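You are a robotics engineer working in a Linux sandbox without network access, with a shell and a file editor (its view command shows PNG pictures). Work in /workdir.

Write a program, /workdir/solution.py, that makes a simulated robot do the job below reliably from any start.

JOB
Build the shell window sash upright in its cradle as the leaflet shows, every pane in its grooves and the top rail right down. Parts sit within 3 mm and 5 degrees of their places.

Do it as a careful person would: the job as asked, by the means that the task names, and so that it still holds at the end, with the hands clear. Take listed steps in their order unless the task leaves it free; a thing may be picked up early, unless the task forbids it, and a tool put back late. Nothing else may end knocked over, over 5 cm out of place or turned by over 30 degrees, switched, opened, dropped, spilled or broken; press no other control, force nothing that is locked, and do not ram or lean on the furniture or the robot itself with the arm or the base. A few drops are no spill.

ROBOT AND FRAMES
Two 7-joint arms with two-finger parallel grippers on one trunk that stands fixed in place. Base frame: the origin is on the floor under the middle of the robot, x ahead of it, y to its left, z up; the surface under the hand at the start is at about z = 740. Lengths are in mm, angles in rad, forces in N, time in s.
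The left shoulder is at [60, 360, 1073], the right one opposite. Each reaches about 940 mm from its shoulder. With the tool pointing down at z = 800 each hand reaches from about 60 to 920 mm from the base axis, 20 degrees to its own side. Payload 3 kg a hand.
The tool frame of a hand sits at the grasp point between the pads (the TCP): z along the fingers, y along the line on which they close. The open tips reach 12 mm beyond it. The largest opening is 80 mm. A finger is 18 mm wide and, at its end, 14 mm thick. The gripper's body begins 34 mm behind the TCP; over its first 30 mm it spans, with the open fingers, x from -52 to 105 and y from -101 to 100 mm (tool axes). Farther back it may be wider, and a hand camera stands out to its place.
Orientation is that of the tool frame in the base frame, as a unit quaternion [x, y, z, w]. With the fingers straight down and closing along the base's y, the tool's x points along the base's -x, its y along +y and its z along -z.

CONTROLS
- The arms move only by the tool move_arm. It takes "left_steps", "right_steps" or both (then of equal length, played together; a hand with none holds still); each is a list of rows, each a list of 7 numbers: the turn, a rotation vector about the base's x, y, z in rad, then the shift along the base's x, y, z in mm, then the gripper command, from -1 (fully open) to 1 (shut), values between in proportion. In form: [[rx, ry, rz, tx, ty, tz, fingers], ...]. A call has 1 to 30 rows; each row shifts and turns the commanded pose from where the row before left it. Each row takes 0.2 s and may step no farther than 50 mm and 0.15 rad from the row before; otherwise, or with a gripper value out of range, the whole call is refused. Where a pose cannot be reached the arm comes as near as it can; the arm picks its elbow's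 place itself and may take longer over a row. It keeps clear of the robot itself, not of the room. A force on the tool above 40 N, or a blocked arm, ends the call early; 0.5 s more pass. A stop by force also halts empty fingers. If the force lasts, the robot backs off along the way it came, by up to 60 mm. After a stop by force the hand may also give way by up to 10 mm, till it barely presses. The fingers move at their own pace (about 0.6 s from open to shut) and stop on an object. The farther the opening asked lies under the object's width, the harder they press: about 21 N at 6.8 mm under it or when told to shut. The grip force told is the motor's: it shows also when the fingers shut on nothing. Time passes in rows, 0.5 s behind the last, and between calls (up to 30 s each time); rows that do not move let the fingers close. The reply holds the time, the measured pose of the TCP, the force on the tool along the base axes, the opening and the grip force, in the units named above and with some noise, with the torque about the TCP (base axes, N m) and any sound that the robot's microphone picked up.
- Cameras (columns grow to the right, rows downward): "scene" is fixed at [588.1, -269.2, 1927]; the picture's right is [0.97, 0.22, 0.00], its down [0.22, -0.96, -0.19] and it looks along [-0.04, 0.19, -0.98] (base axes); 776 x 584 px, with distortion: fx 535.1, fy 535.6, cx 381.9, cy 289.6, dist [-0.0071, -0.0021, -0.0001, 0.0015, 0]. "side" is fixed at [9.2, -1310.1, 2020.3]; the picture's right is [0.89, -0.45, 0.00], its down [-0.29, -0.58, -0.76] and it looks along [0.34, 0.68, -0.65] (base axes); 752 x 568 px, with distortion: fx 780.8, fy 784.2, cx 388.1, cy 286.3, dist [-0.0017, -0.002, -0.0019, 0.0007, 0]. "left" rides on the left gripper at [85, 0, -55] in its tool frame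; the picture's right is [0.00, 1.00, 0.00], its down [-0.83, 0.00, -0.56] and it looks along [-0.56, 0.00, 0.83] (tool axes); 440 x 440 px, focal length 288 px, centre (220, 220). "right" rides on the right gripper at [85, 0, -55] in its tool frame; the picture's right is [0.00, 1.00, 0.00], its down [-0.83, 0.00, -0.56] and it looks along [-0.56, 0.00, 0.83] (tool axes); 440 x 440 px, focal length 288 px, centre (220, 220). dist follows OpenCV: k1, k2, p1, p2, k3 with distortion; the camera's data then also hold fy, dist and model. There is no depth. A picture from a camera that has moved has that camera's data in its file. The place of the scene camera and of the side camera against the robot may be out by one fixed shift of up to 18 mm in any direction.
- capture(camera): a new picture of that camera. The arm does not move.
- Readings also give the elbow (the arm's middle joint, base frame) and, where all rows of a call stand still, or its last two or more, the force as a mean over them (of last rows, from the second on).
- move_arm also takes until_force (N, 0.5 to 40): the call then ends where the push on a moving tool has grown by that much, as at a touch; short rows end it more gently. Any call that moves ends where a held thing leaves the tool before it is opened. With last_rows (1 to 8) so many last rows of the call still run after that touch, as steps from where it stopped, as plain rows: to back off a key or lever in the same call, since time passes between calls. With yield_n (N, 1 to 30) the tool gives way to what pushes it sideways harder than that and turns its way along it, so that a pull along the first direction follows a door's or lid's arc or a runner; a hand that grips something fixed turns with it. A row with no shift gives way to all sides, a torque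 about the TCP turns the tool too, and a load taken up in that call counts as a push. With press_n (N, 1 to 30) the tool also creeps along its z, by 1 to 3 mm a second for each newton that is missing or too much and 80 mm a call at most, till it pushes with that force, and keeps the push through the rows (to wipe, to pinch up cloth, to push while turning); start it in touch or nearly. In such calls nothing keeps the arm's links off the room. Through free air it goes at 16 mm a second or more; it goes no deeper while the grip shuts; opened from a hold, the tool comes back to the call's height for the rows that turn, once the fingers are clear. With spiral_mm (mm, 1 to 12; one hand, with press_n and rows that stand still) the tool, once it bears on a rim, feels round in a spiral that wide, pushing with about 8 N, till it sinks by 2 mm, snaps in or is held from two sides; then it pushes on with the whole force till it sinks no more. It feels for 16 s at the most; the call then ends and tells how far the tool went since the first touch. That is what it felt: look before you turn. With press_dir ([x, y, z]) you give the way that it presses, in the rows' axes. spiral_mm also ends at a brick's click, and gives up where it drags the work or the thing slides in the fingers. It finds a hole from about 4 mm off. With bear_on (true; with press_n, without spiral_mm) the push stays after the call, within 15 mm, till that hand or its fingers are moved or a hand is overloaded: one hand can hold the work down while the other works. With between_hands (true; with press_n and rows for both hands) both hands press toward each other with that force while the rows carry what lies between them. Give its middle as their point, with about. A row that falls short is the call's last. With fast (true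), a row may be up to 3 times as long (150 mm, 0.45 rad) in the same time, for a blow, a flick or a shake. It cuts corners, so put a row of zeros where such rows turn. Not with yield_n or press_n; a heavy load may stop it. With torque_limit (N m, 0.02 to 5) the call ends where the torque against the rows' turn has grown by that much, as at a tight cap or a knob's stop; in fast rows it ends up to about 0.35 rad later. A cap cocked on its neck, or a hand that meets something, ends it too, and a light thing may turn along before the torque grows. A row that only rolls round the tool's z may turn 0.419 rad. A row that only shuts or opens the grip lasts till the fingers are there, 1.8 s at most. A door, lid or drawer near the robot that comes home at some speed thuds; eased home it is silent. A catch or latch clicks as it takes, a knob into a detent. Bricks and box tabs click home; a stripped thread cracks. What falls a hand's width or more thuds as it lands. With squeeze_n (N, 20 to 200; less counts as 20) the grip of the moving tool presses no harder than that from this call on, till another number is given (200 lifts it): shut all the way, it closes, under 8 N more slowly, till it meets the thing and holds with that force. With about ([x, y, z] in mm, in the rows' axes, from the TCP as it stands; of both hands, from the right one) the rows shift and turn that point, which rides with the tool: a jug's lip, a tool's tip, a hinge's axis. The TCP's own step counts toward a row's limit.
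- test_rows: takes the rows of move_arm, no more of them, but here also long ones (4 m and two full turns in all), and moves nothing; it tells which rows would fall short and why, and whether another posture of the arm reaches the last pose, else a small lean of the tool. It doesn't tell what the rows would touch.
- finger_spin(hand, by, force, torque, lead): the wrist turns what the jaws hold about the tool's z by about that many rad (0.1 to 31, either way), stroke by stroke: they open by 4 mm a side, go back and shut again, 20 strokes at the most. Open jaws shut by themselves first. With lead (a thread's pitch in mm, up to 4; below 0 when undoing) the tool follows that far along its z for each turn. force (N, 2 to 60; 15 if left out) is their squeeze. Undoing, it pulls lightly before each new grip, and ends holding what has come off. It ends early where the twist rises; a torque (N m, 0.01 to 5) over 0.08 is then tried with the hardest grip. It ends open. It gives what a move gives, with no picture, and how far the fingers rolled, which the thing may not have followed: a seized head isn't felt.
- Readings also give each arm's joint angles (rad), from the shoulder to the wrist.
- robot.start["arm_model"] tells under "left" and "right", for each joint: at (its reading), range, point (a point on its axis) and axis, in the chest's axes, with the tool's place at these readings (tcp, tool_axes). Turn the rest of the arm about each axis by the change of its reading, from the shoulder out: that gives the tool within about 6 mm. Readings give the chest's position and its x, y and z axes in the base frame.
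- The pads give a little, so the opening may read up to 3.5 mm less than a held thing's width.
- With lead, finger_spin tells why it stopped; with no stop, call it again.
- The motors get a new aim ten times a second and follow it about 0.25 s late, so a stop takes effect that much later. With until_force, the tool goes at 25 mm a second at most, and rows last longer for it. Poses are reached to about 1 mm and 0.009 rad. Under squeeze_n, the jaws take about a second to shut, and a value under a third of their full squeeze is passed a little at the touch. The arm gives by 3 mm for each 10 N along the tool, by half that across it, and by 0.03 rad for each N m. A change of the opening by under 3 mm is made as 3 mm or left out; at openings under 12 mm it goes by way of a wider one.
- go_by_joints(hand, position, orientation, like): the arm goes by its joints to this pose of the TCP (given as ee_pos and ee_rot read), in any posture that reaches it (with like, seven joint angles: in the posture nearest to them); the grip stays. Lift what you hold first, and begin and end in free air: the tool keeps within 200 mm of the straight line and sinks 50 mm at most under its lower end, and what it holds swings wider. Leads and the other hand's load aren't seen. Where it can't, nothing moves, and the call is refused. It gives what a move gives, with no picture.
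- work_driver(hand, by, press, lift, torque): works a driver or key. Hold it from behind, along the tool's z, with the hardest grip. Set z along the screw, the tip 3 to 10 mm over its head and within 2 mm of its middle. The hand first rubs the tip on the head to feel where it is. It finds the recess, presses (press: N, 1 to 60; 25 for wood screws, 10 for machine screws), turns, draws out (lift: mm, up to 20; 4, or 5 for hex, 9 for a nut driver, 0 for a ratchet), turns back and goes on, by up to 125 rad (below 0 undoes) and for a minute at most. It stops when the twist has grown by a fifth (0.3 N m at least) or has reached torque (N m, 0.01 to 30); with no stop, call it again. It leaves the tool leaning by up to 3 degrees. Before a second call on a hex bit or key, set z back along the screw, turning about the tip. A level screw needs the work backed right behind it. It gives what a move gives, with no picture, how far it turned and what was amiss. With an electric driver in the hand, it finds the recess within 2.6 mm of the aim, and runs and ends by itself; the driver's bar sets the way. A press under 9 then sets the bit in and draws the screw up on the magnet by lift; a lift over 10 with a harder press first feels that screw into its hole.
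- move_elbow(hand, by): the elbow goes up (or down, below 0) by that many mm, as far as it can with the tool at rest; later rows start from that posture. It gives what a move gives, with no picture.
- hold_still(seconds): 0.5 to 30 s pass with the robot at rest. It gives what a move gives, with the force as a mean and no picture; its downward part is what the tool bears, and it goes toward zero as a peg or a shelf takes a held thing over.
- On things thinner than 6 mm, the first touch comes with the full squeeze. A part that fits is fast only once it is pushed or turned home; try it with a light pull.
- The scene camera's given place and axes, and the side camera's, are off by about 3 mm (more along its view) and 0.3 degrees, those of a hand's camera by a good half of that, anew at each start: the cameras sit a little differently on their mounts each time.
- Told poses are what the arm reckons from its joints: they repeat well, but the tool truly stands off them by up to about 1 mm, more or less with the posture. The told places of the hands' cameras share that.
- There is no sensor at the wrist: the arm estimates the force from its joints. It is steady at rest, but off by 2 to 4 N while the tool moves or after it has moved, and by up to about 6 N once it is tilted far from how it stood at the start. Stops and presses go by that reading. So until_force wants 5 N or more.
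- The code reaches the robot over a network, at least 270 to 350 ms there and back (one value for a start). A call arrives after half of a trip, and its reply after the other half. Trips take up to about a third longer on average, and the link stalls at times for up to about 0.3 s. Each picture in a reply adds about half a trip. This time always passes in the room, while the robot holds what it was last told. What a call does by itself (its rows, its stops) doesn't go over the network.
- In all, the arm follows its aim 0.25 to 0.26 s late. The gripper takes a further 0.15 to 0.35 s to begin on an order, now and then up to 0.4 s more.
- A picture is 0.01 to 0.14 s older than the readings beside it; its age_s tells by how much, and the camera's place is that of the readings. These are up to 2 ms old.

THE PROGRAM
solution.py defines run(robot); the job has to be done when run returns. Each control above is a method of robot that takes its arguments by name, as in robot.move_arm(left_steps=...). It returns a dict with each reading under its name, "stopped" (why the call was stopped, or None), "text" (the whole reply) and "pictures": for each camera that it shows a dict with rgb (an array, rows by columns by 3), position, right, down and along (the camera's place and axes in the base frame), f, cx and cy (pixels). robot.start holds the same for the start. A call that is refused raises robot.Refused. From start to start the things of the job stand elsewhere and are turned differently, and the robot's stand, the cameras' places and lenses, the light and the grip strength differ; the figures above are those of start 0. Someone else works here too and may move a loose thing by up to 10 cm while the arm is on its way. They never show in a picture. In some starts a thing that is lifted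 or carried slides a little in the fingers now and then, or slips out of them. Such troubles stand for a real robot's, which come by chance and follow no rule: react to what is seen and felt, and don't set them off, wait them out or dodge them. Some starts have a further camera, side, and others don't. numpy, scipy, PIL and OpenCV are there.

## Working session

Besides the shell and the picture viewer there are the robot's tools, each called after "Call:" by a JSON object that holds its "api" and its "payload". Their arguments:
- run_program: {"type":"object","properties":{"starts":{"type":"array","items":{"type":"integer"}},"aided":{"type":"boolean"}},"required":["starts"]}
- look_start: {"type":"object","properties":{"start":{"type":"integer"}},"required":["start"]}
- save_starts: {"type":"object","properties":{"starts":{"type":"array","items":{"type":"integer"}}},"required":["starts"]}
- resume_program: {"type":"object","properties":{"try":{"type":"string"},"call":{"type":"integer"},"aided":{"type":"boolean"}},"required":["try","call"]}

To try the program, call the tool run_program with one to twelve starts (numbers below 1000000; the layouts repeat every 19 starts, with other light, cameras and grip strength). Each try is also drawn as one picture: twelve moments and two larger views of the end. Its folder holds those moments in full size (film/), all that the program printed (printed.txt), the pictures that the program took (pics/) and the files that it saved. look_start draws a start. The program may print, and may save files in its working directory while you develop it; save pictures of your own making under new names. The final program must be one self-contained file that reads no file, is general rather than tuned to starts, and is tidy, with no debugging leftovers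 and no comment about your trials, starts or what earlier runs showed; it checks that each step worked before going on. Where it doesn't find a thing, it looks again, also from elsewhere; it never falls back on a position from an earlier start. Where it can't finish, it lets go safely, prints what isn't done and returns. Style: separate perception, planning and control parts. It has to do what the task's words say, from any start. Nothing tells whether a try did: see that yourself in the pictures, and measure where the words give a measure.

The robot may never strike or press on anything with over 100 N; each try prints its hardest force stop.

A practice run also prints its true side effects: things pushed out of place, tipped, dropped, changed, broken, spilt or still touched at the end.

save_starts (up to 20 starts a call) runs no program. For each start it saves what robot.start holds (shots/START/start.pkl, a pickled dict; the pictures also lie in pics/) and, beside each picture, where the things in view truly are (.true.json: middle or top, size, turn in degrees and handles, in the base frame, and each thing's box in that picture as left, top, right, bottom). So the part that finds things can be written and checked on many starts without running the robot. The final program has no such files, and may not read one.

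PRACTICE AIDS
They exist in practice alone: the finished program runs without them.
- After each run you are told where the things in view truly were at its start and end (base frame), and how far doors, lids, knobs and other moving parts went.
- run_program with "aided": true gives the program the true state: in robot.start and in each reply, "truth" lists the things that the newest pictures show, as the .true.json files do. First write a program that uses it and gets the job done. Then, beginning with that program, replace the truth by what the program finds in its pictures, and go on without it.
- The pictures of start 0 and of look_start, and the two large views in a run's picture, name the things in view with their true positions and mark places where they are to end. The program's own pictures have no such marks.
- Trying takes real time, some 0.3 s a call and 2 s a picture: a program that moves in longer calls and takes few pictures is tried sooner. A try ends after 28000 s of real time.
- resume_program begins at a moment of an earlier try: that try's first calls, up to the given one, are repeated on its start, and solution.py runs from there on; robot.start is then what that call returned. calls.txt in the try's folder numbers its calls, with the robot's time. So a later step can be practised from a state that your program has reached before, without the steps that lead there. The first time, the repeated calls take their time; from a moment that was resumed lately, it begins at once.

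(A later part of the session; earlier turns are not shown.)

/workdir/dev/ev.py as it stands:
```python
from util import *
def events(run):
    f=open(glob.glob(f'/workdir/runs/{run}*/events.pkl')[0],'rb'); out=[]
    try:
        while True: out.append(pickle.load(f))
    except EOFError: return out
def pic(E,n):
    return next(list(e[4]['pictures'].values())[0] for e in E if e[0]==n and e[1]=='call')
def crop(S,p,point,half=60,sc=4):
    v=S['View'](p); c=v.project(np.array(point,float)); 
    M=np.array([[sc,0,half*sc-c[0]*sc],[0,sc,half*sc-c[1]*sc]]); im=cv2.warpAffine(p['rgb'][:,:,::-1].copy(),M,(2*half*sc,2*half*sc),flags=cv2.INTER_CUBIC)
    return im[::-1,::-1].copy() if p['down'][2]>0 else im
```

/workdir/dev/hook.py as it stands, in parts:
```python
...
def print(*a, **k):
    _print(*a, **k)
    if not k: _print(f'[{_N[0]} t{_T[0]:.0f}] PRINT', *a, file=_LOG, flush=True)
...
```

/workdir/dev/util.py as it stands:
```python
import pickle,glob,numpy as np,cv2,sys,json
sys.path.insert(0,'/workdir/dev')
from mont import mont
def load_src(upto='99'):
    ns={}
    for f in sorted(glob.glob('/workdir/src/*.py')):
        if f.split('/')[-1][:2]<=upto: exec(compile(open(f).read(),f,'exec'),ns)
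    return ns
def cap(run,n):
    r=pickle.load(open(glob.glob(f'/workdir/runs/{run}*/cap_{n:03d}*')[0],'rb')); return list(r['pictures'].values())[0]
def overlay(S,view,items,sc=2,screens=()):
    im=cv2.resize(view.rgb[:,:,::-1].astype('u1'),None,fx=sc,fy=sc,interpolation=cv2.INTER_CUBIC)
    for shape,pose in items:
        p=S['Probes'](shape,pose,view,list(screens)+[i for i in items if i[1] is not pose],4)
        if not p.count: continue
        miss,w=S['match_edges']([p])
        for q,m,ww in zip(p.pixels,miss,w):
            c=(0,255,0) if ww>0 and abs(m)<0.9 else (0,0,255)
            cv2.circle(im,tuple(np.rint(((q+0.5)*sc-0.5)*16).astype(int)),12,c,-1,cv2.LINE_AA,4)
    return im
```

Call:
{"api": "run_program", "payload": {"starts": [135,136,137,138,139,140,141,142,143,144,145,146]}}

```text
start 135: the program ran to its end; ended at 1007 s after 365 calls; force stops 0; side effects: none; picture: runs/044_start135/film.png
truly, at the start (base frame, mm): sash rail middle [489.0, 33.0, 754.0], turned -102.0 degrees; sash rail middle [657.0, -97.0, 754.0], turned -91.0 degrees; sash stile middle [826.0, -423.0, 753.0], turned 80.0 degrees; sash mullion middle [526.0, -318.0, 748.0], turned -20.0 degrees; sash mullion middle [583.0, -447.0, 748.0], turned -139.0 degrees; sash mullion middle [749.0, -194.0, 748.0], turned -63.0 degrees; sash stile middle [495.0, -216.0, 753.0], turned 176.0 degrees; shell pane middle [574.0, 356.0, 779.0], turned -69.0 degrees; shell pane middle [606.0, 274.0, 779.0], turned -69.0 degrees; shell pane middle [626.0, 376.0, 779.0], turned -69.0 degrees; shell pane middle [658.0, 294.0, 779.0], turned -69.0 degrees; shell pane middle [678.0, 397.0, 779.0], turned -69.0 degrees; shell pane middle [710.0, 314.0, 779.0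], turned -69.0 degrees; shell pane middle [731.0, 417.0, 779.0], turned -69.0 degrees; shell pane middle [762.0, 335.0, 779.0], turned -69.0 degrees; short bar middle [376.0, 239.0, 747.0], turned 170.0 degrees
truly, at the end (base frame, mm): sash rail middle [583.0, 0.0, 769.0], turned -90.0 degrees; sash rail middle [583.0, 0.0, 930.0], turned -90.0 degrees; sash stile middle [583.0, 157.0, 849.0], turned 83.0 degrees; sash mullion middle [583.0, 0.0, 849.0], turned -6.0 degrees; sash mullion middle [583.0, 76.0, 849.0], turned 105.0 degrees; sash mullion middle [583.0, -76.0, 849.0], turned -84.0 degrees; sash stile middle [583.0, -157.0, 850.0], turned 90.0 degrees; shell pane middle [582.0, 115.0, 812.0], turned -91.0 degrees; shell pane middle [582.0, 39.0, 812.0], turned -90.0 degrees; shell pane middle [582.0, -38.0, 812.0], turned -90.0 degrees; shell pane middle [582.0, -114.0, 812.0], turned -90.0 degrees; shell pane middle [582.0, 114.0, 885.0], turned -90.0 degrees; shell pane middle [583.0, 38.0, 885.0], turned -90.0 degrees; shell pane middle [583.0, -38.0, 885.0], turned -90.0 degrees; shell pane middle [583.0, -114.0, 885.0], turned -90.0 degrees; short bar middle [582.0, 114.0, 849.0], turned 90.0 degrees
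The sash is built.

start 136: the program ran to its end; ended at 2753 s after 788 calls; force stops 1, the hardest at 40 N; side effects: none; picture: runs/044_start136/film.png
truly, at the start (base frame, mm): sash rail middle [498.0, 57.0, 754.0], turned -94.0 degrees; sash rail middle [656.0, 88.0, 754.0], turned -85.0 degrees; sash stile middle [369.0, -212.0, 753.0], turned 20.0 degrees; sash mullion middle [598.0, -268.0, 748.0], turned 80.0 degrees; sash mullion middle [720.0, -215.0, 748.0], turned -92.0 degrees; sash mullion middle [844.0, -282.0, 748.0], turned 77.0 degrees; sash stile middle [437.0, -414.0, 753.0], turned -131.0 degrees; shell pane middle [496.0, 422.0, 779.0], turned -85.0 degrees; shell pane middle [505.0, 335.0, 779.0], turned -85.0 degrees; shell pane middle [552.0, 427.0, 779.0], turned -85.0 degrees; shell pane middle [560.0, 340.0, 779.0], turned -85.0 degrees; shell pane middle [608.0, 433.0, 779.0], turned -85.0 degrees; shell pane middle [616.0, 345.0, 779.0], turned -85.0 degrees; shell pane middle [663.0, 438.0, 779.0], turned -85.0 degrees; shell pane middle [672.0, 350.0, 779.0], turned -85.0 degrees; short bar middle [735.0, 14.0, 747.0], turned 67.0 degrees
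truly, at the end (base frame, mm): sash rail middle [583.0, 50.0, 769.0], turned -90.0 degrees; sash rail middle [338.0, 16.0, 754.0], turned -90.0 degrees; sash stile middle [583.0, 207.0, 849.0], turned 94.0 degrees; sash mullion middle [583.0, 126.0, 849.0], turned -13.0 degrees; sash mullion middle [583.0, -26.0, 849.0], turned -179.0 degrees; sash mullion middle [583.0, 50.0, 849.0], turned -4.0 degrees; sash stile middle [583.0, -107.0, 849.0], turned 91.0 degrees; shell pane middle [582.0, 164.0, 812.0], turned -90.0 degrees; shell pane middle [583.0, 88.0, 812.0], turned -90.0 degrees; shell pane middle [583.0, 12.0, 812.0], turned -90.0 degrees; shell pane middle [582.0, -64.0, 812.0], turned -90.0 degrees; shell pane middle [606.0, 433.0, 779.0], turned -85.0 degrees; shell pane middle [615.0, 345.0, 779.0], turned -85.0 degrees; shell pane middle [662.0, 438.0, 779.0], turned -85.0 degrees; shell pane middle [670.0, 350.0, 779.0], turned -85.0 degrees; short bar middle [582.0, 88.0, 849.0], turned 90.0 degrees
the fingers met something on the way to a stile
the bar slipped out of the left hand
the bar slipped out of the left hand
a bar was not where it had been
Giving up: there were too many setbacks at the short bar 4
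Not done: short bar 4, upper pane 1, upper pane 2, upper pane 3, upper pane 4, top rail

start 137: the program ran to its end; ended at 1104 s after 396 calls; force stops 0; side effects: none; picture: runs/044_start137/film.png
truly, at the start (base frame, mm): sash rail middle [545.0, -10.0, 754.0], turned -91.0 degrees; sash rail middle [720.0, 2.0, 754.0], turned -96.0 degrees; sash stile middle [588.0, -369.0, 753.0], turned -90.0 degrees; sash mullion middle [658.0, -308.0, 748.0], turned -92.0 degrees; sash mullion middle [724.0, -360.0, 748.0], turned -81.0 degrees; sash mullion middle [801.0, -348.0, 748.0], turned 77.0 degrees; sash stile middle [370.0, -307.0, 753.0], turned 149.0 degrees; shell pane middle [535.0, 346.0, 779.0], turned -86.0 degrees; shell pane middle [541.0, 258.0, 779.0], turned -86.0 degrees; shell pane middle [591.0, 350.0, 779.0], turned -86.0 degrees; shell pane middle [597.0, 262.0, 779.0], turned -86.0 degrees; shell pane middle [647.0, 354.0, 779.0], turned -86.0 degrees; shell pane middle [653.0, 266.0, 779.0], turned -86.0 degrees; shell pane middle [703.0, 358.0, 779.0], turned -86.0 degrees; shell pane middle [709.0, 270.0, 779.0], turned -86.0 degrees; short bar middle [779.0, 90.0, 747.0], turned 88.0 degrees
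truly, at the end (base frame, mm): sash rail middle [633.0, 0.0, 769.0], turned -90.0 degrees; sash rail middle [633.0, 0.0, 930.0], turned -90.0 degrees; sash stile middle [633.0, 157.0, 849.0], turned 67.0 degrees; sash mullion middle [633.0, 76.0, 850.0], turned -32.0 degrees; sash mullion middle [633.0, 0.0, 849.0], turned 1.0 degrees; sash mullion middle [633.0, -76.0, 849.0], turned 145.0 degrees; sash stile middle [633.0, -157.0, 850.0], turned 91.0 degrees; shell pane middle [632.0, 114.0, 812.0], turned -90.0 degrees; shell pane middle [632.0, 38.0, 812.0], turned -90.0 degrees; shell pane middle [633.0, -38.0, 812.0], turned -90.0 degrees; shell pane middle [633.0, -114.0, 812.0], turned -90.0 degrees; shell pane middle [632.0, 114.0, 885.0], turned -90.0 degrees; shell pane middle [633.0, 38.0, 885.0], turned -90.0 degrees; shell pane middle [634.0, -38.0, 885.0], turned -90.0 degrees; shell pane middle [634.0, -114.0, 885.0], turned -90.0 degrees; short bar middle [633.0, 38.0, 849.0], turned 90.0 degrees
a stile was not where it had been
The sash is built.

start 138: the program ran to its end; ended at 1190 s after 403 calls; force stops 0; side effects: none; picture: runs/044_start138/film.png
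truly, at the start (base frame, mm): sash rail middle [504.0, -123.0, 754.0], turned -89.0 degrees; sash rail middle [675.0, -113.0, 754.0], turned -89.0 degrees; sash stile middle [430.0, -406.0, 753.0], turned -133.0 degrees; sash mullion middle [673.0, -533.0, 748.0], turned 94.0 degrees; sash mullion middle [855.0, -556.0, 748.0], turned 101.0 degrees; sash mullion middle [763.0, -440.0, 748.0], turned -87.0 degrees; sash stile middle [542.0, -470.0, 753.0], turned -87.0 degrees; shell pane middle [491.0, 291.0, 779.0], turned -122.0 degrees; shell pane middle [445.0, 216.0, 779.0], turned -122.0 degrees; shell pane middle [539.0, 262.0, 779.0], turned -122.0 degrees; shell pane middle [492.0, 187.0, 779.0], turned -122.0 degrees; shell pane middle [586.0, 232.0, 779.0], turned -122.0 degrees; shell pane middle [540.0, 157.0, 779.0], turned -122.0 degrees; shell pane middle [634.0, 202.0, 779.0], turned -122.0 degrees; shell pane middle [587.0, 128.0, 779.0], turned -122.0 degrees; short bar middle [755.0, 184.0, 747.0], turned 159.0 degrees
truly, at the end (base frame, mm): sash rail middle [583.0, -150.0, 930.0], turned -90.0 degrees; sash rail middle [583.0, -150.0, 769.0], turned -90.0 degrees; sash stile middle [583.0, -307.0, 849.0], turned 173.0 degrees; sash mullion middle [583.0, -74.0, 849.0], turned 26.0 degrees; sash mullion middle [583.0, -226.0, 849.0], turned -176.0 degrees; sash mullion middle [583.0, -150.0, 849.0], turned -140.0 degrees; sash stile middle [583.0, 7.0, 849.0], turned 18.0 degrees; shell pane middle [583.0, -111.0, 812.0], turned 90.0 degrees; shell pane middle [583.0, -35.0, 812.0], turned -90.0 degrees; shell pane middle [583.0, -36.0, 885.0], turned 90.0 degrees; shell pane middle [583.0, -187.0, 812.0], turned 90.0 degrees; shell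 pane middle [582.0, -112.0, 885.0], turned 90.0 degrees; shell pane middle [583.0, -264.0, 812.0], turned -90.0 degrees; shell pane middle [583.0, -264.0, 885.0], turned -90.0 degrees; shell pane middle [583.0, -188.0, 885.0], turned 90.0 degrees; short bar middle [582.0, -112.0, 849.0], turned -90.0 degrees
a mullion was not where it had been
The sash is built.

start 139: the program ran to its end; ended at 1036 s after 377 calls; force stops 0; side effects: none; picture: runs/044_start139/film.png
truly, at the start (base frame, mm): sash rail middle [441.0, -88.0, 754.0], turned -87.0 degrees; sash rail middle [683.0, -153.0, 754.0], turned -87.0 degrees; sash stile middle [401.0, -393.0, 753.0], turned -111.0 degrees; sash mullion middle [778.0, -366.0, 748.0], turned -82.0 degrees; sash mullion middle [679.0, -448.0, 748.0], turned -98.0 degrees; sash mullion middle [733.0, -440.0, 748.0], turned -90.0 degrees; sash stile middle [534.0, -477.0, 753.0], turned -58.0 degrees; shell pane middle [458.0, 340.0, 779.0], turned -112.0 degrees; shell pane middle [425.0, 259.0, 779.0], turned -112.0 degrees; shell pane middle [510.0, 319.0, 779.0], turned -112.0 degrees; shell pane middle [477.0, 238.0, 779.0], turned -112.0 degrees; shell pane middle [562.0, 298.0, 779.0], turned -112.0 degrees; shell pane middle [528.0, 216.0, 779.0], turned -112.0 degrees; shell pane middle [614.0, 276.0, 779.0], turned -112.0 degrees; shell pane middle [580.0, 195.0, 779.0], turned -112.0 degrees; short bar middle [790.0, 31.0, 747.0], turned 89.0 degrees
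truly, at the end (base frame, mm): sash rail middle [583.0, -100.0, 769.0], turned -90.0 degrees; sash rail middle [583.0, -100.0, 930.0], turned -90.0 degrees; sash stile middle [583.0, -257.0, 850.0], turned -91.0 degrees; sash mullion middle [583.0, -176.0, 849.0], turned -180.0 degrees; sash mullion middle [583.0, -24.0, 850.0], turned -160.0 degrees; sash mullion middle [583.0, -100.0, 849.0], turned -178.0 degrees; sash stile middle [583.0, 57.0, 850.0], turned -80.0 degrees; shell pane middle [583.0, -62.0, 812.0], turned -90.0 degrees; shell pane middle [582.0, 14.0, 812.0], turned -89.0 degrees; shell pane middle [583.0, -214.0, 812.0], turned -90.0 degrees; shell pane middle [583.0, -138.0, 812.0], turned -90.0 degrees; shell pane middle [583.0, -62.0, 885.0], turned 90.0 degrees; shell pane middle [583.0, 14.0, 885.0], turned -90.0 degrees; shell pane middle [582.0, -214.0, 885.0], turned -90.0 degrees; shell pane middle [582.0, -138.0, 885.0], turned 90.0 degrees; short bar middle [583.0, -214.0, 849.0], turned 90.0 degrees
the fingers met something on the way to a bar
The sash is built.

start 140: the program ran to its end; ended at 1177 s after 404 calls; force stops 0; side effects: none; picture: runs/044_start140/film.png
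truly, at the start (base frame, mm): sash rail middle [568.0, -96.0, 754.0], turned -87.0 degrees; sash rail middle [706.0, -90.0, 754.0], turned -87.0 degrees; sash stile middle [523.0, -434.0, 753.0], turned 103.0 degrees; sash mullion middle [709.0, -442.0, 748.0], turned -89.0 degrees; sash mullion middle [382.0, -314.0, 748.0], turned 90.0 degrees; sash mullion middle [818.0, -442.0, 748.0], turned -50.0 degrees; sash stile middle [607.0, -404.0, 753.0], turned 98.0 degrees; shell pane middle [558.0, 353.0, 779.0], turned -120.0 degrees; shell pane middle [515.0, 277.0, 779.0], turned -120.0 degrees; shell pane middle [607.0, 326.0, 779.0], turned -120.0 degrees; shell pane middle [563.0, 249.0, 779.0], turned -120.0 degrees; shell pane middle [655.0, 298.0, 779.0], turned -120.0 degrees; shell pane middle [612.0, 221.0, 779.0], turned -120.0 degrees; shell pane middle [704.0, 270.0, 779.0], turned -120.0 degrees; shell pane middle [660.0, 194.0, 779.0], turned -120.0 degrees; short bar middle [858.0, 157.0, 747.0], turned -78.0 degrees
truly, at the end (base frame, mm): sash rail middle [633.0, -100.0, 769.0], turned -90.0 degrees; sash rail middle [633.0, -100.0, 930.0], turned -90.0 degrees; sash stile middle [633.0, 57.0, 849.0], turned -24.0 degrees; sash mullion middle [633.0, -24.0, 850.0], turned 8.0 degrees; sash mullion middle [633.0, -100.0, 850.0], turned -177.0 degrees; sash mullion middle [633.0, -176.0, 849.0], turned -148.0 degrees; sash stile middle [633.0, -257.0, 849.0], turned -77.0 degrees; shell pane middle [633.0, -61.0, 812.0], turned 90.0 degrees; shell pane middle [633.0, 15.0, 812.0], turned 90.0 degrees; shell pane middle [632.0, 14.0, 885.0], turned 90.0 degrees; shell pane middle [633.0, -138.0, 812.0], turned 90.0 degrees; shell pane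 middle [633.0, -62.0, 885.0], turned 90.0 degrees; shell pane middle [633.0, -214.0, 812.0], turned -90.0 degrees; shell pane middle [634.0, -214.0, 885.0], turned -90.0 degrees; shell pane middle [633.0, -138.0, 885.0], turned 90.0 degrees; short bar middle [633.0, -214.0, 849.0], turned -90.0 degrees
no clear route for the right hand
The sash is built.

start 141: the program ran to its end; ended at 1052 s after 383 calls; force stops 0; side effects: none; picture: runs/044_start141/film.png
truly, at the start (base frame, mm): sash rail middle [494.0, -115.0, 754.0], turned -80.0 degrees; sash rail middle [669.0, -115.0, 754.0], turned -94.0 degrees; sash stile middle [337.0, -356.0, 753.0], turned -80.0 degrees; sash mullion middle [584.0, -466.0, 748.0], turned -61.0 degrees; sash mullion middle [681.0, -466.0, 748.0], turned -90.0 degrees; sash mullion middle [865.0, -395.0, 748.0], turned -34.0 degrees; sash stile middle [437.0, -536.0, 753.0], turned 111.0 degrees; shell pane middle [393.0, 311.0, 779.0], turned -101.0 degrees; shell pane middle [376.0, 225.0, 779.0], turned -101.0 degrees; shell pane middle [448.0, 300.0, 779.0], turned -101.0 degrees; shell pane middle [431.0, 214.0, 779.0], turned -101.0 degrees; shell pane middle [503.0, 289.0, 779.0], turned -101.0 degrees; shell pane middle [486.0, 203.0, 779.0], turned -101.0 degrees; shell pane middle [558.0, 278.0, 779.0], turned -101.0 degrees; shell pane middle [541.0, 191.0, 779.0], turned -101.0 degrees; short bar middle [800.0, 332.0, 747.0], turned 5.0 degrees
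truly, at the end (base frame, mm): sash rail middle [583.0, -100.0, 930.0], turned -90.0 degrees; sash rail middle [583.0, -100.0, 769.0], turned -90.0 degrees; sash stile middle [582.0, -257.0, 850.0], turned -89.0 degrees; sash mullion middle [582.0, -100.0, 849.0], turned 87.0 degrees; sash mullion middle [583.0, -24.0, 849.0], turned -86.0 degrees; sash mullion middle [583.0, -176.0, 849.0], turned -158.0 degrees; sash stile middle [583.0, 57.0, 850.0], turned -90.0 degrees; shell pane middle [582.0, -62.0, 812.0], turned -90.0 degrees; shell pane middle [582.0, 14.0, 812.0], turned -90.0 degrees; shell pane middle [583.0, -214.0, 812.0], turned -90.0 degrees; shell pane middle [582.0, -138.0, 812.0], turned -90.0 degrees; shell pane middle [583.0, -62.0, 885.0], turned -90.0 degrees; shell pane middle [583.0, 14.0, 885.0], turned -90.0 degrees; shell pane middle [582.0, -214.0, 885.0], turned -90.0 degrees; shell pane middle [583.0, -138.0, 885.0], turned -90.0 degrees; short bar middle [582.0, -214.0, 849.0], turned -90.0 degrees
the fingers closed amiss at a stile
the mullion slipped out of the right hand
The sash is built.

start 142: the program ran to its end; ended at 1143 s after 410 calls; force stops 0; side effects: none; picture: runs/044_start142/film.png
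truly, at the start (base frame, mm): sash rail middle [424.0, 19.0, 754.0], turned -101.0 degrees; sash rail middle [701.0, 27.0, 754.0], turned -94.0 degrees; sash stile middle [423.0, -298.0, 753.0], turned 125.0 degrees; sash mullion middle [677.0, -262.0, 748.0], turned -95.0 degrees; sash mullion middle [733.0, -277.0, 748.0], turned 87.0 degrees; sash mullion middle [826.0, -280.0, 748.0], turned 61.0 degrees; sash stile middle [601.0, -331.0, 753.0], turned -92.0 degrees; shell pane middle [489.0, 477.0, 779.0], turned -101.0 degrees; shell pane middle [473.0, 391.0, 779.0], turned -101.0 degrees; shell pane middle [544.0, 467.0, 779.0], turned -101.0 degrees; shell pane middle [528.0, 380.0, 779.0], turned -101.0 degrees; shell pane middle [599.0, 456.0, 779.0], turned -101.0 degrees; shell pane middle [583.0, 370.0, 779.0], turned -101.0 degrees; shell pane middle [654.0, 446.0, 779.0], turned -101.0 degrees; shell pane middle [638.0, 360.0, 779.0], turned -101.0 degrees; short bar middle [824.0, 150.0, 747.0], turned -168.0 degrees
truly, at the end (base frame, mm): sash rail middle [633.0, 50.0, 769.0], turned -90.0 degrees; sash rail middle [633.0, 50.0, 930.0], turned -90.0 degrees; sash stile middle [633.0, -107.0, 849.0], turned -155.0 degrees; sash mullion middle [633.0, -26.0, 849.0], turned 78.0 degrees; sash mullion middle [633.0, 126.0, 849.0], turned 176.0 degrees; sash mullion middle [633.0, 50.0, 849.0], turned -178.0 degrees; sash stile middle [633.0, 207.0, 849.0], turned 2.0 degrees; shell pane middle [633.0, 88.0, 812.0], turned 90.0 degrees; shell pane middle [633.0, 165.0, 812.0], turned -90.0 degrees; shell pane middle [633.0, -64.0, 812.0], turned 90.0 degrees; shell pane middle [634.0, 13.0, 812.0], turned 90.0 degrees; shell pane middle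 [633.0, 88.0, 885.0], turned 90.0 degrees; shell pane middle [633.0, 165.0, 885.0], turned -90.0 degrees; shell pane middle [633.0, -64.0, 885.0], turned 90.0 degrees; shell pane middle [633.0, 12.0, 885.0], turned 90.0 degrees; short bar middle [633.0, 89.0, 849.0], turned 90.0 degrees
the left arm was stopped: stopped in row 14 (left hand): the held thing left the tool; the commanded pose is now the measured one
the stile slipped out of the left hand
the pane slipped out of the left hand
The sash is built.

start 143: the program ran to its end; ended at 1751 s after 610 calls; force stops 0; side effects: none; picture: runs/044_start143/film.png
truly, at the start (base frame, mm): sash rail middle [522.0, -65.0, 754.0], turned -76.0 degrees; sash rail middle [740.0, -56.0, 754.0], turned -84.0 degrees; sash stile middle [415.0, -345.0, 753.0], turned -81.0 degrees; sash mullion middle [685.0, -411.0, 748.0], turned -88.0 degrees; sash mullion middle [744.0, -415.0, 748.0], turned -92.0 degrees; sash mullion middle [899.0, -354.0, 748.0], turned -5.0 degrees; sash stile middle [559.0, -412.0, 753.0], turned -105.0 degrees; shell pane middle [659.0, 310.0, 779.0], turned -90.0 degrees; shell pane middle [659.0, 222.0, 779.0], turned -90.0 degrees; shell pane middle [715.0, 310.0, 779.0], turned -90.0 degrees; shell pane middle [715.0, 222.0, 779.0], turned -90.0 degrees; shell pane middle [771.0, 310.0, 779.0], turned -90.0 degrees; shell pane middle [771.0, 222.0, 779.0], turned -90.0 degrees; shell pane middle [827.0, 311.0, 779.0], turned -90.0 degrees; shell pane middle [827.0, 223.0, 779.0], turned -90.0 degrees; short bar middle [745.0, -261.0, 747.0], turned -175.0 degrees
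truly, at the end (base frame, mm): sash rail middle [633.0, -100.0, 769.0], turned -90.0 degrees; sash rail middle [461.0, -89.0, 753.0], turned -85.0 degrees; sash stile middle [633.0, -257.0, 849.0], turned 90.0 degrees; sash mullion middle [633.0, -100.0, 849.0], turned -8.0 degrees; sash mullion middle [633.0, -24.0, 850.0], turned 90.0 degrees; sash mullion middle [633.0, -176.0, 849.0], turned -161.0 degrees; sash stile middle [633.0, 57.0, 849.0], turned 88.0 degrees; shell pane middle [633.0, 14.0, 812.0], turned -90.0 degrees; shell pane middle [633.0, -61.0, 812.0], turned -90.0 degrees; shell pane middle [633.0, -138.0, 812.0], turned -90.0 degrees; shell pane middle [633.0, -214.0, 812.0], turned -90.0 degrees; shell pane middle [634.0, 14.0, 885.0], turned -90.0 degrees; shell pane middle [634.0, -62.0, 885.0], turned -90.0 degrees; shell pane middle [634.0, -138.0, 885.0], turned -90.0 degrees; shell pane middle [632.0, -214.0, 885.0], turned -90.0 degrees; short bar middle [633.0, -138.0, 849.0], turned -90.0 degrees
the rail slipped out of the right hand
the fingers met something on the way to a stile
the mullion slipped out of the right hand
the mullion slipped out of the right hand
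Giving up: there were too many setbacks at the top rail
Not done: top rail

start 144: the program ran to its end; ended at 1030 s after 365 calls; force stops 0; side effects: none; picture: runs/044_start144/film.png
truly, at the start (base frame, mm): sash rail middle [499.0, -13.0, 754.0], turned -86.0 degrees; sash rail middle [678.0, -63.0, 754.0], turned -98.0 degrees; sash stile middle [509.0, -390.0, 753.0], turned -94.0 degrees; sash mullion middle [613.0, -390.0, 748.0], turned -90.0 degrees; sash mullion middle [765.0, -476.0, 748.0], turned -58.0 degrees; sash mullion middle [365.0, -293.0, 748.0], turned -107.0 degrees; sash stile middle [568.0, -354.0, 753.0], turned -86.0 degrees; shell pane middle [526.0, 342.0, 779.0], turned -93.0 degrees; shell pane middle [520.0, 254.0, 779.0], turned -93.0 degrees; shell pane middle [582.0, 339.0, 779.0], turned -93.0 degrees; shell pane middle [576.0, 251.0, 779.0], turned -93.0 degrees; shell pane middle [638.0, 335.0, 779.0], turned -93.0 degrees; shell pane middle [632.0, 248.0, 779.0], turned -93.0 degrees; shell pane middle [693.0, 332.0, 779.0], turned -93.0 degrees; shell pane middle [688.0, 244.0, 779.0], turned -93.0 degrees; short bar middle [780.0, 165.0, 747.0], turned -109.0 degrees
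truly, at the end (base frame, mm): sash rail middle [583.0, -50.0, 930.0], turned -90.0 degrees; sash rail middle [583.0, -50.0, 769.0], turned -90.0 degrees; sash stile middle [583.0, 107.0, 849.0], turned 72.0 degrees; sash mullion middle [583.0, -126.0, 849.0], turned 149.0 degrees; sash mullion middle [583.0, -50.0, 849.0], turned -95.0 degrees; sash mullion middle [583.0, 26.0, 849.0], turned 100.0 degrees; sash stile middle [583.0, -207.0, 849.0], turned 120.0 degrees; shell pane middle [584.0, -12.0, 812.0], turned -91.0 degrees; shell pane middle [584.0, 64.0, 812.0], turned -90.0 degrees; shell pane middle [584.0, -164.0, 812.0], turned -90.0 degrees; shell pane middle [583.0, -88.0, 812.0], turned -90.0 degrees; shell pane middle [583.0, -12.0, 885.0], turned -90.0 degrees; shell pane middle [583.0, 64.0, 885.0], turned -90.0 degrees; shell pane middle [584.0, -164.0, 885.0], turned -90.0 degrees; shell pane middle [583.0, -88.0, 885.0], turned -90.0 degrees; short bar middle [583.0, -88.0, 849.0], turned 90.0 degrees
The sash is built.

start 145: the program ran to its end; ended at 997 s after 360 calls; force stops 0; side effects: none; picture: runs/044_start145/film.png
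truly, at the start (base frame, mm): sash rail middle [509.0, 93.0, 754.0], turned -90.0 degrees; sash rail middle [710.0, 62.0, 754.0], turned -84.0 degrees; sash stile middle [488.0, -324.0, 753.0], turned -106.0 degrees; sash mullion middle [667.0, -305.0, 748.0], turned -93.0 degrees; sash mullion middle [725.0, -364.0, 748.0], turned 84.0 degrees; sash mullion middle [783.0, -290.0, 748.0], turned -90.0 degrees; sash stile middle [589.0, -335.0, 753.0], turned -88.0 degrees; shell pane middle [644.0, 412.0, 779.0], turned -63.0 degrees; shell pane middle [684.0, 334.0, 779.0], turned -63.0 degrees; shell pane middle [694.0, 438.0, 779.0], turned -63.0 degrees; shell pane middle [734.0, 360.0, 779.0], turned -63.0 degrees; shell pane middle [743.0, 464.0, 779.0], turned -63.0 degrees; shell pane middle [784.0, 386.0, 779.0], turned -63.0 degrees; shell pane middle [793.0, 490.0, 779.0], turned -63.0 degrees; shell pane middle [833.0, 412.0, 779.0], turned -63.0 degrees; short bar middle [822.0, 182.0, 747.0], turned -59.0 degrees
truly, at the end (base frame, mm): sash rail middle [633.0, 50.0, 769.0], turned -90.0 degrees; sash rail middle [633.0, 50.0, 930.0], turned -90.0 degrees; sash stile middle [633.0, 207.0, 849.0], turned 169.0 degrees; sash mullion middle [633.0, 50.0, 850.0], turned -5.0 degrees; sash mullion middle [633.0, 126.0, 850.0], turned -163.0 degrees; sash mullion middle [633.0, -26.0, 850.0], turned 25.0 degrees; sash stile middle [633.0, -107.0, 849.0], turned 29.0 degrees; shell pane middle [634.0, 164.0, 812.0], turned -90.0 degrees; shell pane middle [633.0, 88.0, 812.0], turned -90.0 degrees; shell pane middle [633.0, 12.0, 812.0], turned -90.0 degrees; shell pane middle [633.0, -65.0, 812.0], turned -90.0 degrees; shell pane middle [633.0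, 164.0, 885.0], turned -90.0 degrees; shell pane middle [632.0, 87.0, 885.0], turned -90.0 degrees; shell pane middle [633.0, 11.0, 885.0], turned -90.0 degrees; shell pane middle [632.0, -64.0, 885.0], turned -90.0 degrees; short bar middle [633.0, -65.0, 849.0], turned -90.0 degrees
the fingers closed amiss at a mullion
The sash is built.

start 146: the program ran to its end; ended at 1056 s after 387 calls; force stops 0; side effects: none; picture: runs/044_start146/film.png
truly, at the start (base frame, mm): sash rail middle [516.0, 67.0, 754.0], turned -92.0 degrees; sash rail middle [678.0, 66.0, 754.0], turned -95.0 degrees; sash stile middle [553.0, -345.0, 753.0], turned 117.0 degrees; sash mullion middle [358.0, -340.0, 748.0], turned 51.0 degrees; sash mullion middle [658.0, -296.0, 748.0], turned -79.0 degrees; sash mullion middle [734.0, -239.0, 748.0], turned -83.0 degrees; sash stile middle [852.0, -297.0, 753.0], turned -47.0 degrees; shell pane middle [476.0, 435.0, 779.0], turned -66.0 degrees; shell pane middle [511.0, 355.0, 779.0], turned -66.0 degrees; shell pane middle [527.0, 458.0, 779.0], turned -66.0 degrees; shell pane middle [563.0, 378.0, 779.0], turned -66.0 degrees; shell pane middle [578.0, 481.0, 779.0], turned -66.0 degrees; shell pane middle [614.0, 400.0, 779.0], turned -66.0 degrees; shell pane middle [629.0, 504.0, 779.0], turned -66.0 degrees; shell pane middle [665.0, 423.0, 779.0], turned -66.0 degrees; short bar middle [759.0, 294.0, 747.0], turned -69.0 degrees
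truly, at the end (base frame, mm): sash rail middle [583.0, 50.0, 930.0], turned -90.0 degrees; sash rail middle [583.0, 50.0, 769.0], turned -90.0 degrees; sash stile middle [583.0, 207.0, 850.0], turned -86.0 degrees; sash mullion middle [583.0, 126.0, 849.0], turned -33.0 degrees; sash mullion middle [583.0, 50.0, 850.0], turned 165.0 degrees; sash mullion middle [583.0, -26.0, 850.0], turned 150.0 degrees; sash stile middle [583.0, -107.0, 849.0], turned -130.0 degrees; shell pane middle [583.0, 164.0, 812.0], turned -90.0 degrees; shell pane middle [584.0, 89.0, 812.0], turned -90.0 degrees; shell pane middle [583.0, 12.0, 812.0], turned -90.0 degrees; shell pane middle [583.0, -64.0, 812.0], turned -90.0 degrees; shell pane middle [584.0, 164.0, 885.0], turned -89.0 degrees; shell pane middle [583.0, -64.0, 885.0], turned 0.0 degrees; shell pane middle [583.0, 88.0, 885.0], turned -90.0 degrees; shell pane middle [584.0, 12.0, 885.0], turned -90.0 degrees; short bar middle [584.0, 12.0, 849.0], turned -90.0 degrees
the pane slipped out of the left hand
The sash is built.
```

```bash
cd /workdir; F='until_force\| sash v\|fit inspect\|watch\|find_again\|fingers [0-9]\|feel 9\|fit_held\|height_by'; grep -v "$F" runs/044_start136/log.txt | sed 's/rack\[[^]]*\] //; s/ cpu.*//' | cut -c1-170 | awk '/slipped/{f=1} f' | head -48; echo ------; grep -v "$F" runs/044_start143/log.txt | sed 's/rack\[[^]]*\] //; s/ cpu.*//' | cut -c1-170 | grep '== .*rail\|PRINT\|stock' | awk '/top rail|drag rail|aside rail/{f=1} f' | tail -42 | head -24
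```

```text
[243 t658] PRINT the bar slipped out of the left hand
[247 t667] stock bar[739. 206. 747.] bar[733.  16. 747.] rail[337.  17. 754.] bar[741. 270. 750.]p0r90 missing []
[247 t667] == aside bar to [442.8  50.9 747. ] left from [733.1  16.1 747. ] tilt 10 cost 8.1 lift 0.0 open 80
[254 t688]  feel 8 [-0.2 -0.2  1. ] [ 0.1 -0.1 -0. ] F [1.8, 0.0, 0.4]
[256 t691] == short bar 2 right from [442.8  50.9 747. ] tilt 0 cost 13.3 lift 53.0 open 46
[268 t726]  feel 12 [ 0.1 -0.2 -0.1] [-0.  -0.1  0.2] F [1.0, 0.7, 0.4]
[271 t728]  height short bar 2 -0.1
[271 t728] == aside bar to [442.8  50.9 747. ] left from [739.2 206.2 747. ] tilt 10 cost 4.6 lift 0.0 open 46
[279 t754] move_arm {} heard: thud|stopped in row 12 (left hand): the held thing left the tool; the commanded pose is now the measured one
[279 t754] PRINT the bar slipped out of the left hand
[281 t759] stock rail[336.  17. 754.] bar[740. 270. 750.]p0r90 missing ['bar']
[297 t788] stock rail[337.  17. 754.] bar[740. 271. 750.]p0r90 missing ['bar']
[314 t829] stock rail[337.  17. 754.] bar[741. 271. 750.]p0r90 bar[622. 146. 763.]p1r-1 missing []
[314 t829] == drag bar to [658.9 183.2 747. ] left from [622.2 146.5 762.7] tilt 46 cost 0.0 lift 0.0 open 30
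[322 t882]  feel 7 [1.3 0.3 3. ] [-0.1 -0.1  0.1] F [2.5, 1.8, 1.5]
[323 t883]  feel 7 [-0.2 -0.2  2.7] [-0.1 -0.2  0.1] F [3.3, 1.6, 6.6]
[328 t899] stock rail[337.  17. 754.] bar[740. 271. 750.]p0r90 missing ['bar']
[344 t929] stock rail[337.  17. 754.] bar[740. 271. 750.]p0r90 missing ['bar']
[365 t981] stock rail[337.  17. 754.] bar[741. 271. 750.]p0r90 bar[632. 160. 763.]p-3r91 missing []
[365 t981] == drag bar to [668.3 122.7 750. ] left from [631.5 159.5 762.9] tilt 25 cost 0.0 lift 0.0 open 30
[368 t1022] PRINT a bar was not where it had been
[371 t1033] stock rail[337.  17. 754.] bar[740. 271. 750.]p0r90 missing ['bar']
[386 t1060] stock rail[337.  17. 754.] bar[740. 271. 750.]p0r90 missing ['bar']
[407 t1113] stock rail[337.  17. 754.] bar[741. 271. 750.]p0r90 bar[631. 162. 764.]p-2r90 missing []
[407 t1113] == drag bar to [668.1 125.  750. ] left from [631.4 161.7 763.6] tilt 45 cost 0.0 lift 0.0 open 30
[413 t1160]  feel 7 [ 0.3 -0.3 -0.3] [ 0.  -0.1 -0.1] F [0.8, 0.4, 1.1]
[418 t1177] stock rail[337.  17. 754.] bar[740. 271. 750.]p0r90 missing ['bar']
[433 t1204] stock rail[337.  17. 754.] bar[740. 271. 750.]p0r90 missing ['bar']
[450 t1251] stock rail[337.  17. 754.] bar[741. 271. 750.]p0r90 bar[632. 161. 753.]p4r92 missing []
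[450 t1251] == drag bar to [691.7 253.3 750. ] left from [740.5 271.1 750. ] tilt 15 cost 0.0 lift 0.0 open 30
[457 t1299]  feel 7 [ 0.3 -0.6  3.2] [0.3 0.  0.1] F [0.6, 0.2, 0.8]
[458 t1300]  feel 7 [ 0.3 -0.4  3.2] [ 0.3  0.  -0. ] F [0.1, -0.6, 4.3]
[464 t1313] stock rail[337.  17. 754.] bar[632. 162. 753.]p3r92 bar[714. 262. 750.]p0r90 missing []
[464 t1313] == drag bar to [684.2 161.6 750. ] left from [632.2 161.6 752.7] tilt 35 cost 0.0 lift 0.0 open 30
[469 t1353]  feel 7 [ 0.4 -0.6 -0.9] [ 0.1 -0.   0.2] F [0.1, 0.4, 3.3]
[473 t1362] stock rail[337.  17. 754.] bar[713. 263. 750.]p0r90 missing ['bar']
[488 t1390] stock rail[337.  17. 754.] bar[713. 262. 750.]p0r90 missing ['bar']
[508 t1446] stock rail[337.  17. 754.] bar[713. 262. 750.]p0r90 bar[630. 160. 763.]p2r92 missing []
[508 t1446] == drag bar to [667.2 123.  750. ] left from [630.5 159.8 762.6] tilt 35 cost 0.0 lift 0.0 open 30
[515 t1498]  feel 7 [0.6 0.1 0.3] [0.  0.1 0.1] F [-0.2, 2.3, 0.6]
[516 t1504] move_arm {'press_n': 10, 'press_dir': [0, 0, -1]} stopped in row 22 (left hand): the force on the tool passed its limit at 40 N (the readings are from after t
[520 t1517] stock rail[337.  17. 754.] bar[713. 262. 750.]p0r90 missing ['bar']
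[538 t1554] stock rail[337.  17. 754.] bar[713. 262. 750.]p0r90 bar[634. 156. 750.]p0r90 missing []
[538 t1554] == drag bar to [670.8 119.2 750. ] left from [634. 156. 750.] tilt 37 cost 0.0 lift 0.0 open 30
[544 t1601]  feel 7 [-0.1  0.1  3.8] [-0.1  0.1 -0.1] F [1.9, 1.0, 1.6]
[545 t1602]  feel 7 [-0.1  0.2  3.8] [-0.1  0.1 -0.1] F [1.7, 1.1, 1.6]
[556 t1635] stock rail[337.  17. 754.] bar[713. 262. 750.]p0r90 bar[673. 119. 750.]p0r90 missing []
[556 t1635] == aside bar to [442.8  50.9 750.9] left from [673.1 119.3 750. ] tilt 30 cost 13.6 lift 0.0 open 80
------
[40 t101] == drag rail to [739.4 -25.2 753. ] left from [702.6 -61.9 753. ] tilt 0 cost 0.0 lift 0.0 open 30
[55 t159] stock stile[ 414. -346.  753.] mullion[ 744. -416.  748.] mullion[ 684. -411.  748.] stile[ 558. -413.  753.] mullion[ 899. -356.  748.] bar[ 851. -476.  747.] 
[55 t159] == aside rail to [457.  -65.2 753. ] right from [739.7 -26.6 753. ] tilt 0 cost 1.5 lift 0.0 open 54
[114 t342] PRINT the fingers met something on the way to a stile
[119 t356] stock mullion[ 744. -415.  748.] mullion[ 684. -411.  748.] mullion[ 898. -355.  748.] bar[ 851. -476.  747.] bar[ 798. -466.  747.] bar[ 744. -261.  747.] rai
[146 t440] PRINT the mullion slipped out of the right hand
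[149 t450] stock mullion[ 684. -411.  748.] mullion[ 898. -355.  748.] bar[ 850. -476.  747.] bar[ 797. -467.  747.] bar[ 743. -261.  747.] rail[456. -67. 753.]p0r90 bar[
[189 t562] PRINT the mullion slipped out of the right hand
[191 t568] stock bar[ 850. -476.  747.] bar[ 797. -467.  747.] bar[ 744. -261.  747.] rail[456. -67. 753.]p0r90 bar[ 386. -135.  747.] mullion[ 823. -382.  748.] missing 
[413 t1150] == drag rail to [412.  -66.6 753. ] left from [456.  -66.8 753. ] tilt 0 cost 0.0 lift 0.0 open 30
[427 t1191] stock rail[413. -69. 753.]p0r90 missing []
[427 t1191] == drag rail to [457. -70. 753.] left from [413.  -69.1 753. ] tilt 0 cost 0.0 lift 0.0 open 30
[441 t1232] stock rail[454. -71. 753.]p0r90 missing []
[441 t1232] == drag rail to [410.2 -72.6 753. ] left from [454.2 -70.9 753. ] tilt 0 cost 0.0 lift 0.0 open 30
[455 t1275] stock rail[413. -74. 753.]p0r90 missing []
[455 t1275] == drag rail to [456.6 -74.  753. ] left from [412.6 -74.5 753. ] tilt 0 cost 0.0 lift 0.0 open 30
[469 t1316] stock rail[456. -76. 753.]p0r90 missing []
[469 t1316] == drag rail to [411.9 -77.2 753. ] left from [455.9 -75.6 753. ] tilt 0 cost 0.0 lift 0.0 open 30
[483 t1359] stock rail[414. -78. 753.]p0r90 missing []
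[483 t1359] == drag rail to [457.6 -78.  753. ] left from [413.6 -78.3 753. ] tilt 0 cost 0.0 lift 0.0 open 30
[497 t1400] stock rail[457. -79. 753.]p0r90 missing []
[497 t1400] == drag rail to [413.2 -83.9 753. ] left from [456.9 -79.4 753. ] tilt 0 cost 0.0 lift 0.0 open 30
[511 t1443] stock rail[414. -84. 753.]p0r90 missing []
[511 t1443] == drag rail to [458.2 -79.9 753. ] left from [414.5 -84.4 753. ] tilt 0 cost 0.0 lift 0.0 open 30
```

```bash
cd /workdir; F='until_force\| sash v\|fit inspect\|watch\|find_again\|fingers [0-9]\|feel 9\|fit_held\|height_by'; grep -v "$F" runs/044_start136/log.txt | sed 's/rack\[[^]]*\] //; s/rail\[[^]]*\] //; s/ cpu.*//' | cut -c1-170 | awk '/^\[556 /{f=1} f' | grep -v "feel 7" | head -60; echo; grep '==\|PRINT' runs/044_start143/log.txt | sed 's/ cpu.*//' | head -9
```

```text
[556 t1635] stock bar[713. 262. 750.]p0r90 bar[673. 119. 750.]p0r90 missing []
[556 t1635] == aside bar to [442.8  50.9 750.9] left from [673.1 119.3 750. ] tilt 30 cost 13.6 lift 0.0 open 80
[566 t1669]  feel 8 [-0.1 -0.3  1.5] [ 0.1 -0.  -0.1] F [0.7, 0.9, 0.6]
[568 t1672] == short bar 3 right from [442.8  50.9 747. ] tilt 0 cost 13.3 lift 53.0 open 46
[580 t1710]  feel 12 [ 0.2 -0.1  0.3] [0.1 0.1 0.2] F [1.1, 0.6, -0.5]
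[585 t1716]  height short bar 3 -0.0
[585 t1716] == drag bar to [664.3 244.7 750. ] left from [713.2 262.5 750. ] tilt 35 cost 0.0 lift 0.0 open 30
[599 t1780] stock bar[685. 253. 750.]p0r90 missing []
[599 t1780] == drag bar to [667.3 203.9 750. ] left from [685.1 252.8 750. ] tilt 19 cost 0.0 lift 0.0 open 30
[613 t1845] stock bar[668. 206. 750.]p0r90 missing []
[613 t1845] == drag bar to [667.6 153.9 750. ] left from [667.6 205.9 750. ] tilt 25 cost 0.0 lift 0.0 open 30
[627 t1919] stock bar[667. 168. 750.]p0r90 missing []
[627 t1919] == drag bar to [667.3 116.2 750. ] left from [667.3 168.2 750. ] tilt 25 cost 0.0 lift 0.0 open 30
[644 t2006] stock bar[667. 129. 750.]p0r90 missing []
[644 t2006] == drag bar to [666.9  77.2 750. ] left from [666.9 129.2 750. ] tilt 25 cost 0.0 lift 0.0 open 30
[658 t2075] stock bar[666.  90. 750.]p0r90 missing []
[658 t2075] == drag bar to [666.5  37.9 750. ] right from [666.5  89.9 750. ] tilt 25 cost 0.0 lift 0.0 open 30
[676 t2164] stock bar[666.  52. 750.]p0r90 missing []
[676 t2164] == drag bar to [666.4 104.1 750. ] left from [666.4  52.1 750. ] tilt 25 cost 0.0 lift 0.0 open 30
[694 t2260] stock bar[666.  91. 750.]p0r90 missing []
[694 t2260] == drag bar to [665.9  39.  750. ] right from [665.9  91.  750. ] tilt 25 cost 0.0 lift 0.0 open 30
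[711 t2345] stock bar[665.  54. 750.]p0r90 missing []
[711 t2345] == drag bar to [665.2 106.1 750. ] left from [665.2  54.1 750. ] tilt 25 cost 0.0 lift 0.0 open 30
[729 t2439] stock bar[666.  94. 750.]p0r90 missing []
[729 t2439] == drag bar to [665.6  42.5 750. ] right from [665.6  94.5 750. ] tilt 25 cost 0.0 lift 0.0 open 30
[748 t2535] stock bar[665.  56. 750.]p0r90 missing []
[748 t2535] == drag bar to [665.3 107.6 750. ] left from [665.3  55.6 750. ] tilt 25 cost 0.0 lift 0.0 open 30
[766 t2632] stock bar[664.  95. 750.]p0r90 missing []
[766 t2632] == drag bar to [664.4  42.9 750. ] right from [664.4  94.9 750. ] tilt 25 cost 0.0 lift 0.0 open 30
[785 t2732] stock bar[664.  56. 750.]p0r90 missing []
[785 t2732] PRINT Giving up: there were too many setbacks at the short bar 4
[788 t2753] PRINT Not done: short bar 4, upper pane 1, upper pane 2, upper pane 3, upper pane 4, top rail
[788 t2753] end wall 6302

[16 t27] == bottom rail right from [739.2 -55.9 754. ] tilt 0 cost 3.3 lift 0.0 open 52
[22 t62] PRINT the rail slipped out of the right hand
[27 t73] == bottom rail right from [521.4 -65.2 754. ] tilt 0 cost 3.4 lift 0.0 open 52
[40 t101] == drag rail to [739.4 -25.2 753. ] left from [702.6 -61.9 753. ] tilt 0 cost 0.0 lift 0.0 open 30
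[55 t159] == aside rail to [457.  -65.2 753. ] right from [739.7 -26.6 753. ] tilt 0 cost 1.5 lift 0.0 open 54
[64 t180] == aside bar to [ 387.  -135.2  747. ] right from [817.  -59.7 747. ] tilt 20 cost 9.3 lift 0.0 open 80
[75 t216] == stile 1 right from [ 558.4 -412.6  753. ] tilt 45 cost 2.0 lift 0.0 open 52
[92 t274] == aside stile to [ 527.  -415.2  753. ] right from [ 414.3 -345.6  753. ] tilt 0 cost 4.3 lift 0.0 open 52
[104 t313] == stile 2 left from [ 527.  -415.2  753. ] tilt 33 cost 5.2 lift 0.0 open 52
```

```bash
cd /workdir/dev; python - <<'EOF'
from ev import *
for run,lo,hi in (('044_start136',599,700),('044_start143',413,445)):
    E=events(run); prev={}
    for e in E:
        if e[1]=='state' and lo<=e[0]<=hi:
            print(e[0],[(k,p[:3,3].round(),np.degrees(np.arctan2(p[1,0],p[0,0])).round()) for k,p in e[2]['loose'] if k==('bar' if '136' in run else 'rail')])
        if e[1]=='call' and e[2]=='move_arm':
            s='left' if 'left_steps' in e[3] else 'right'; r=e[4]
            if 'press_n' in e[3] and lo<=e[0]<=hi: print('   ',s,prev[s+'_ee_pos'],prev[s+'_ft_force'],'->',r[s+'_ee_pos'],r[s+'_ft_force'],len(e[3][s+'_steps']),round(r['time']-prev['time'],1))
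            prev=r
EOF
```

```text
599 [('bar', array([685., 253., 750.]), np.float64(171.0))]
    left [676.3, 258.2, 776.2] [0.6, 0.2, 2.1] -> [658.6, 212.2, 775.9] [2.3, 4.6, 10.5] 21 5.0
613 [('bar', array([668., 206., 750.]), np.float64(171.0))]
    left [666.5, 206.4, 774.6] [-1.1, -1.5, 6.3] -> [667.2, 157.4, 774.6] [0.6, 5.7, 10.9] 21 5.0
627 [('bar', array([667., 168., 750.]), np.float64(172.0))]
    left [667.0, 168.0, 774.5] [-0.7, 0.8, 6.5] -> [667.5, 117.9, 774.6] [1.9, 4.3, 9.8] 21 5.0
644 [('bar', array([667., 129., 750.]), np.float64(172.0))]
    left [665.7, 129.1, 774.7] [2.1, -0.4, 0.7] -> [666.4, 79.4, 774.3] [1.0, 6.4, 12.1] 21 5.0
658 [('bar', array([666.,  90., 750.]), np.float64(171.0))]
    right [665.8, 89.7, 774.9] [0.5, 1.6, 2.5] -> [665.6, 41.3, 774.7] [-1.7, 4.1, 12.1] 21 5.0
676 [('bar', array([666.,  52., 750.]), np.float64(171.0))]
    left [665.9, 52.4, 774.4] [0.3, 1.7, 4.1] -> [665.4, 101.4, 774.6] [0.6, -4.9, 9.5] 21 5.0
694 [('bar', array([666.,  91., 750.]), np.float64(172.0))]
413 [('rail', array([456., -67., 753.]), np.float64(90.0))]
    left [448.9, -66.6, 777.9] [0.3, -0.5, 0.4] -> [405.8, -67.5, 777.8] [4.7, -0.9, 10.3] 18 4.5
427 [('rail', array([413., -69., 753.]), np.float64(89.0))]
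    left [421.6, -68.5, 778.2] [0.6, -0.6, 1.9] -> [463.5, -70.7, 778.1] [-5.8, -0.1, 10.6] 18 4.5
441 [('rail', array([454., -71., 753.]), np.float64(92.0))]
```

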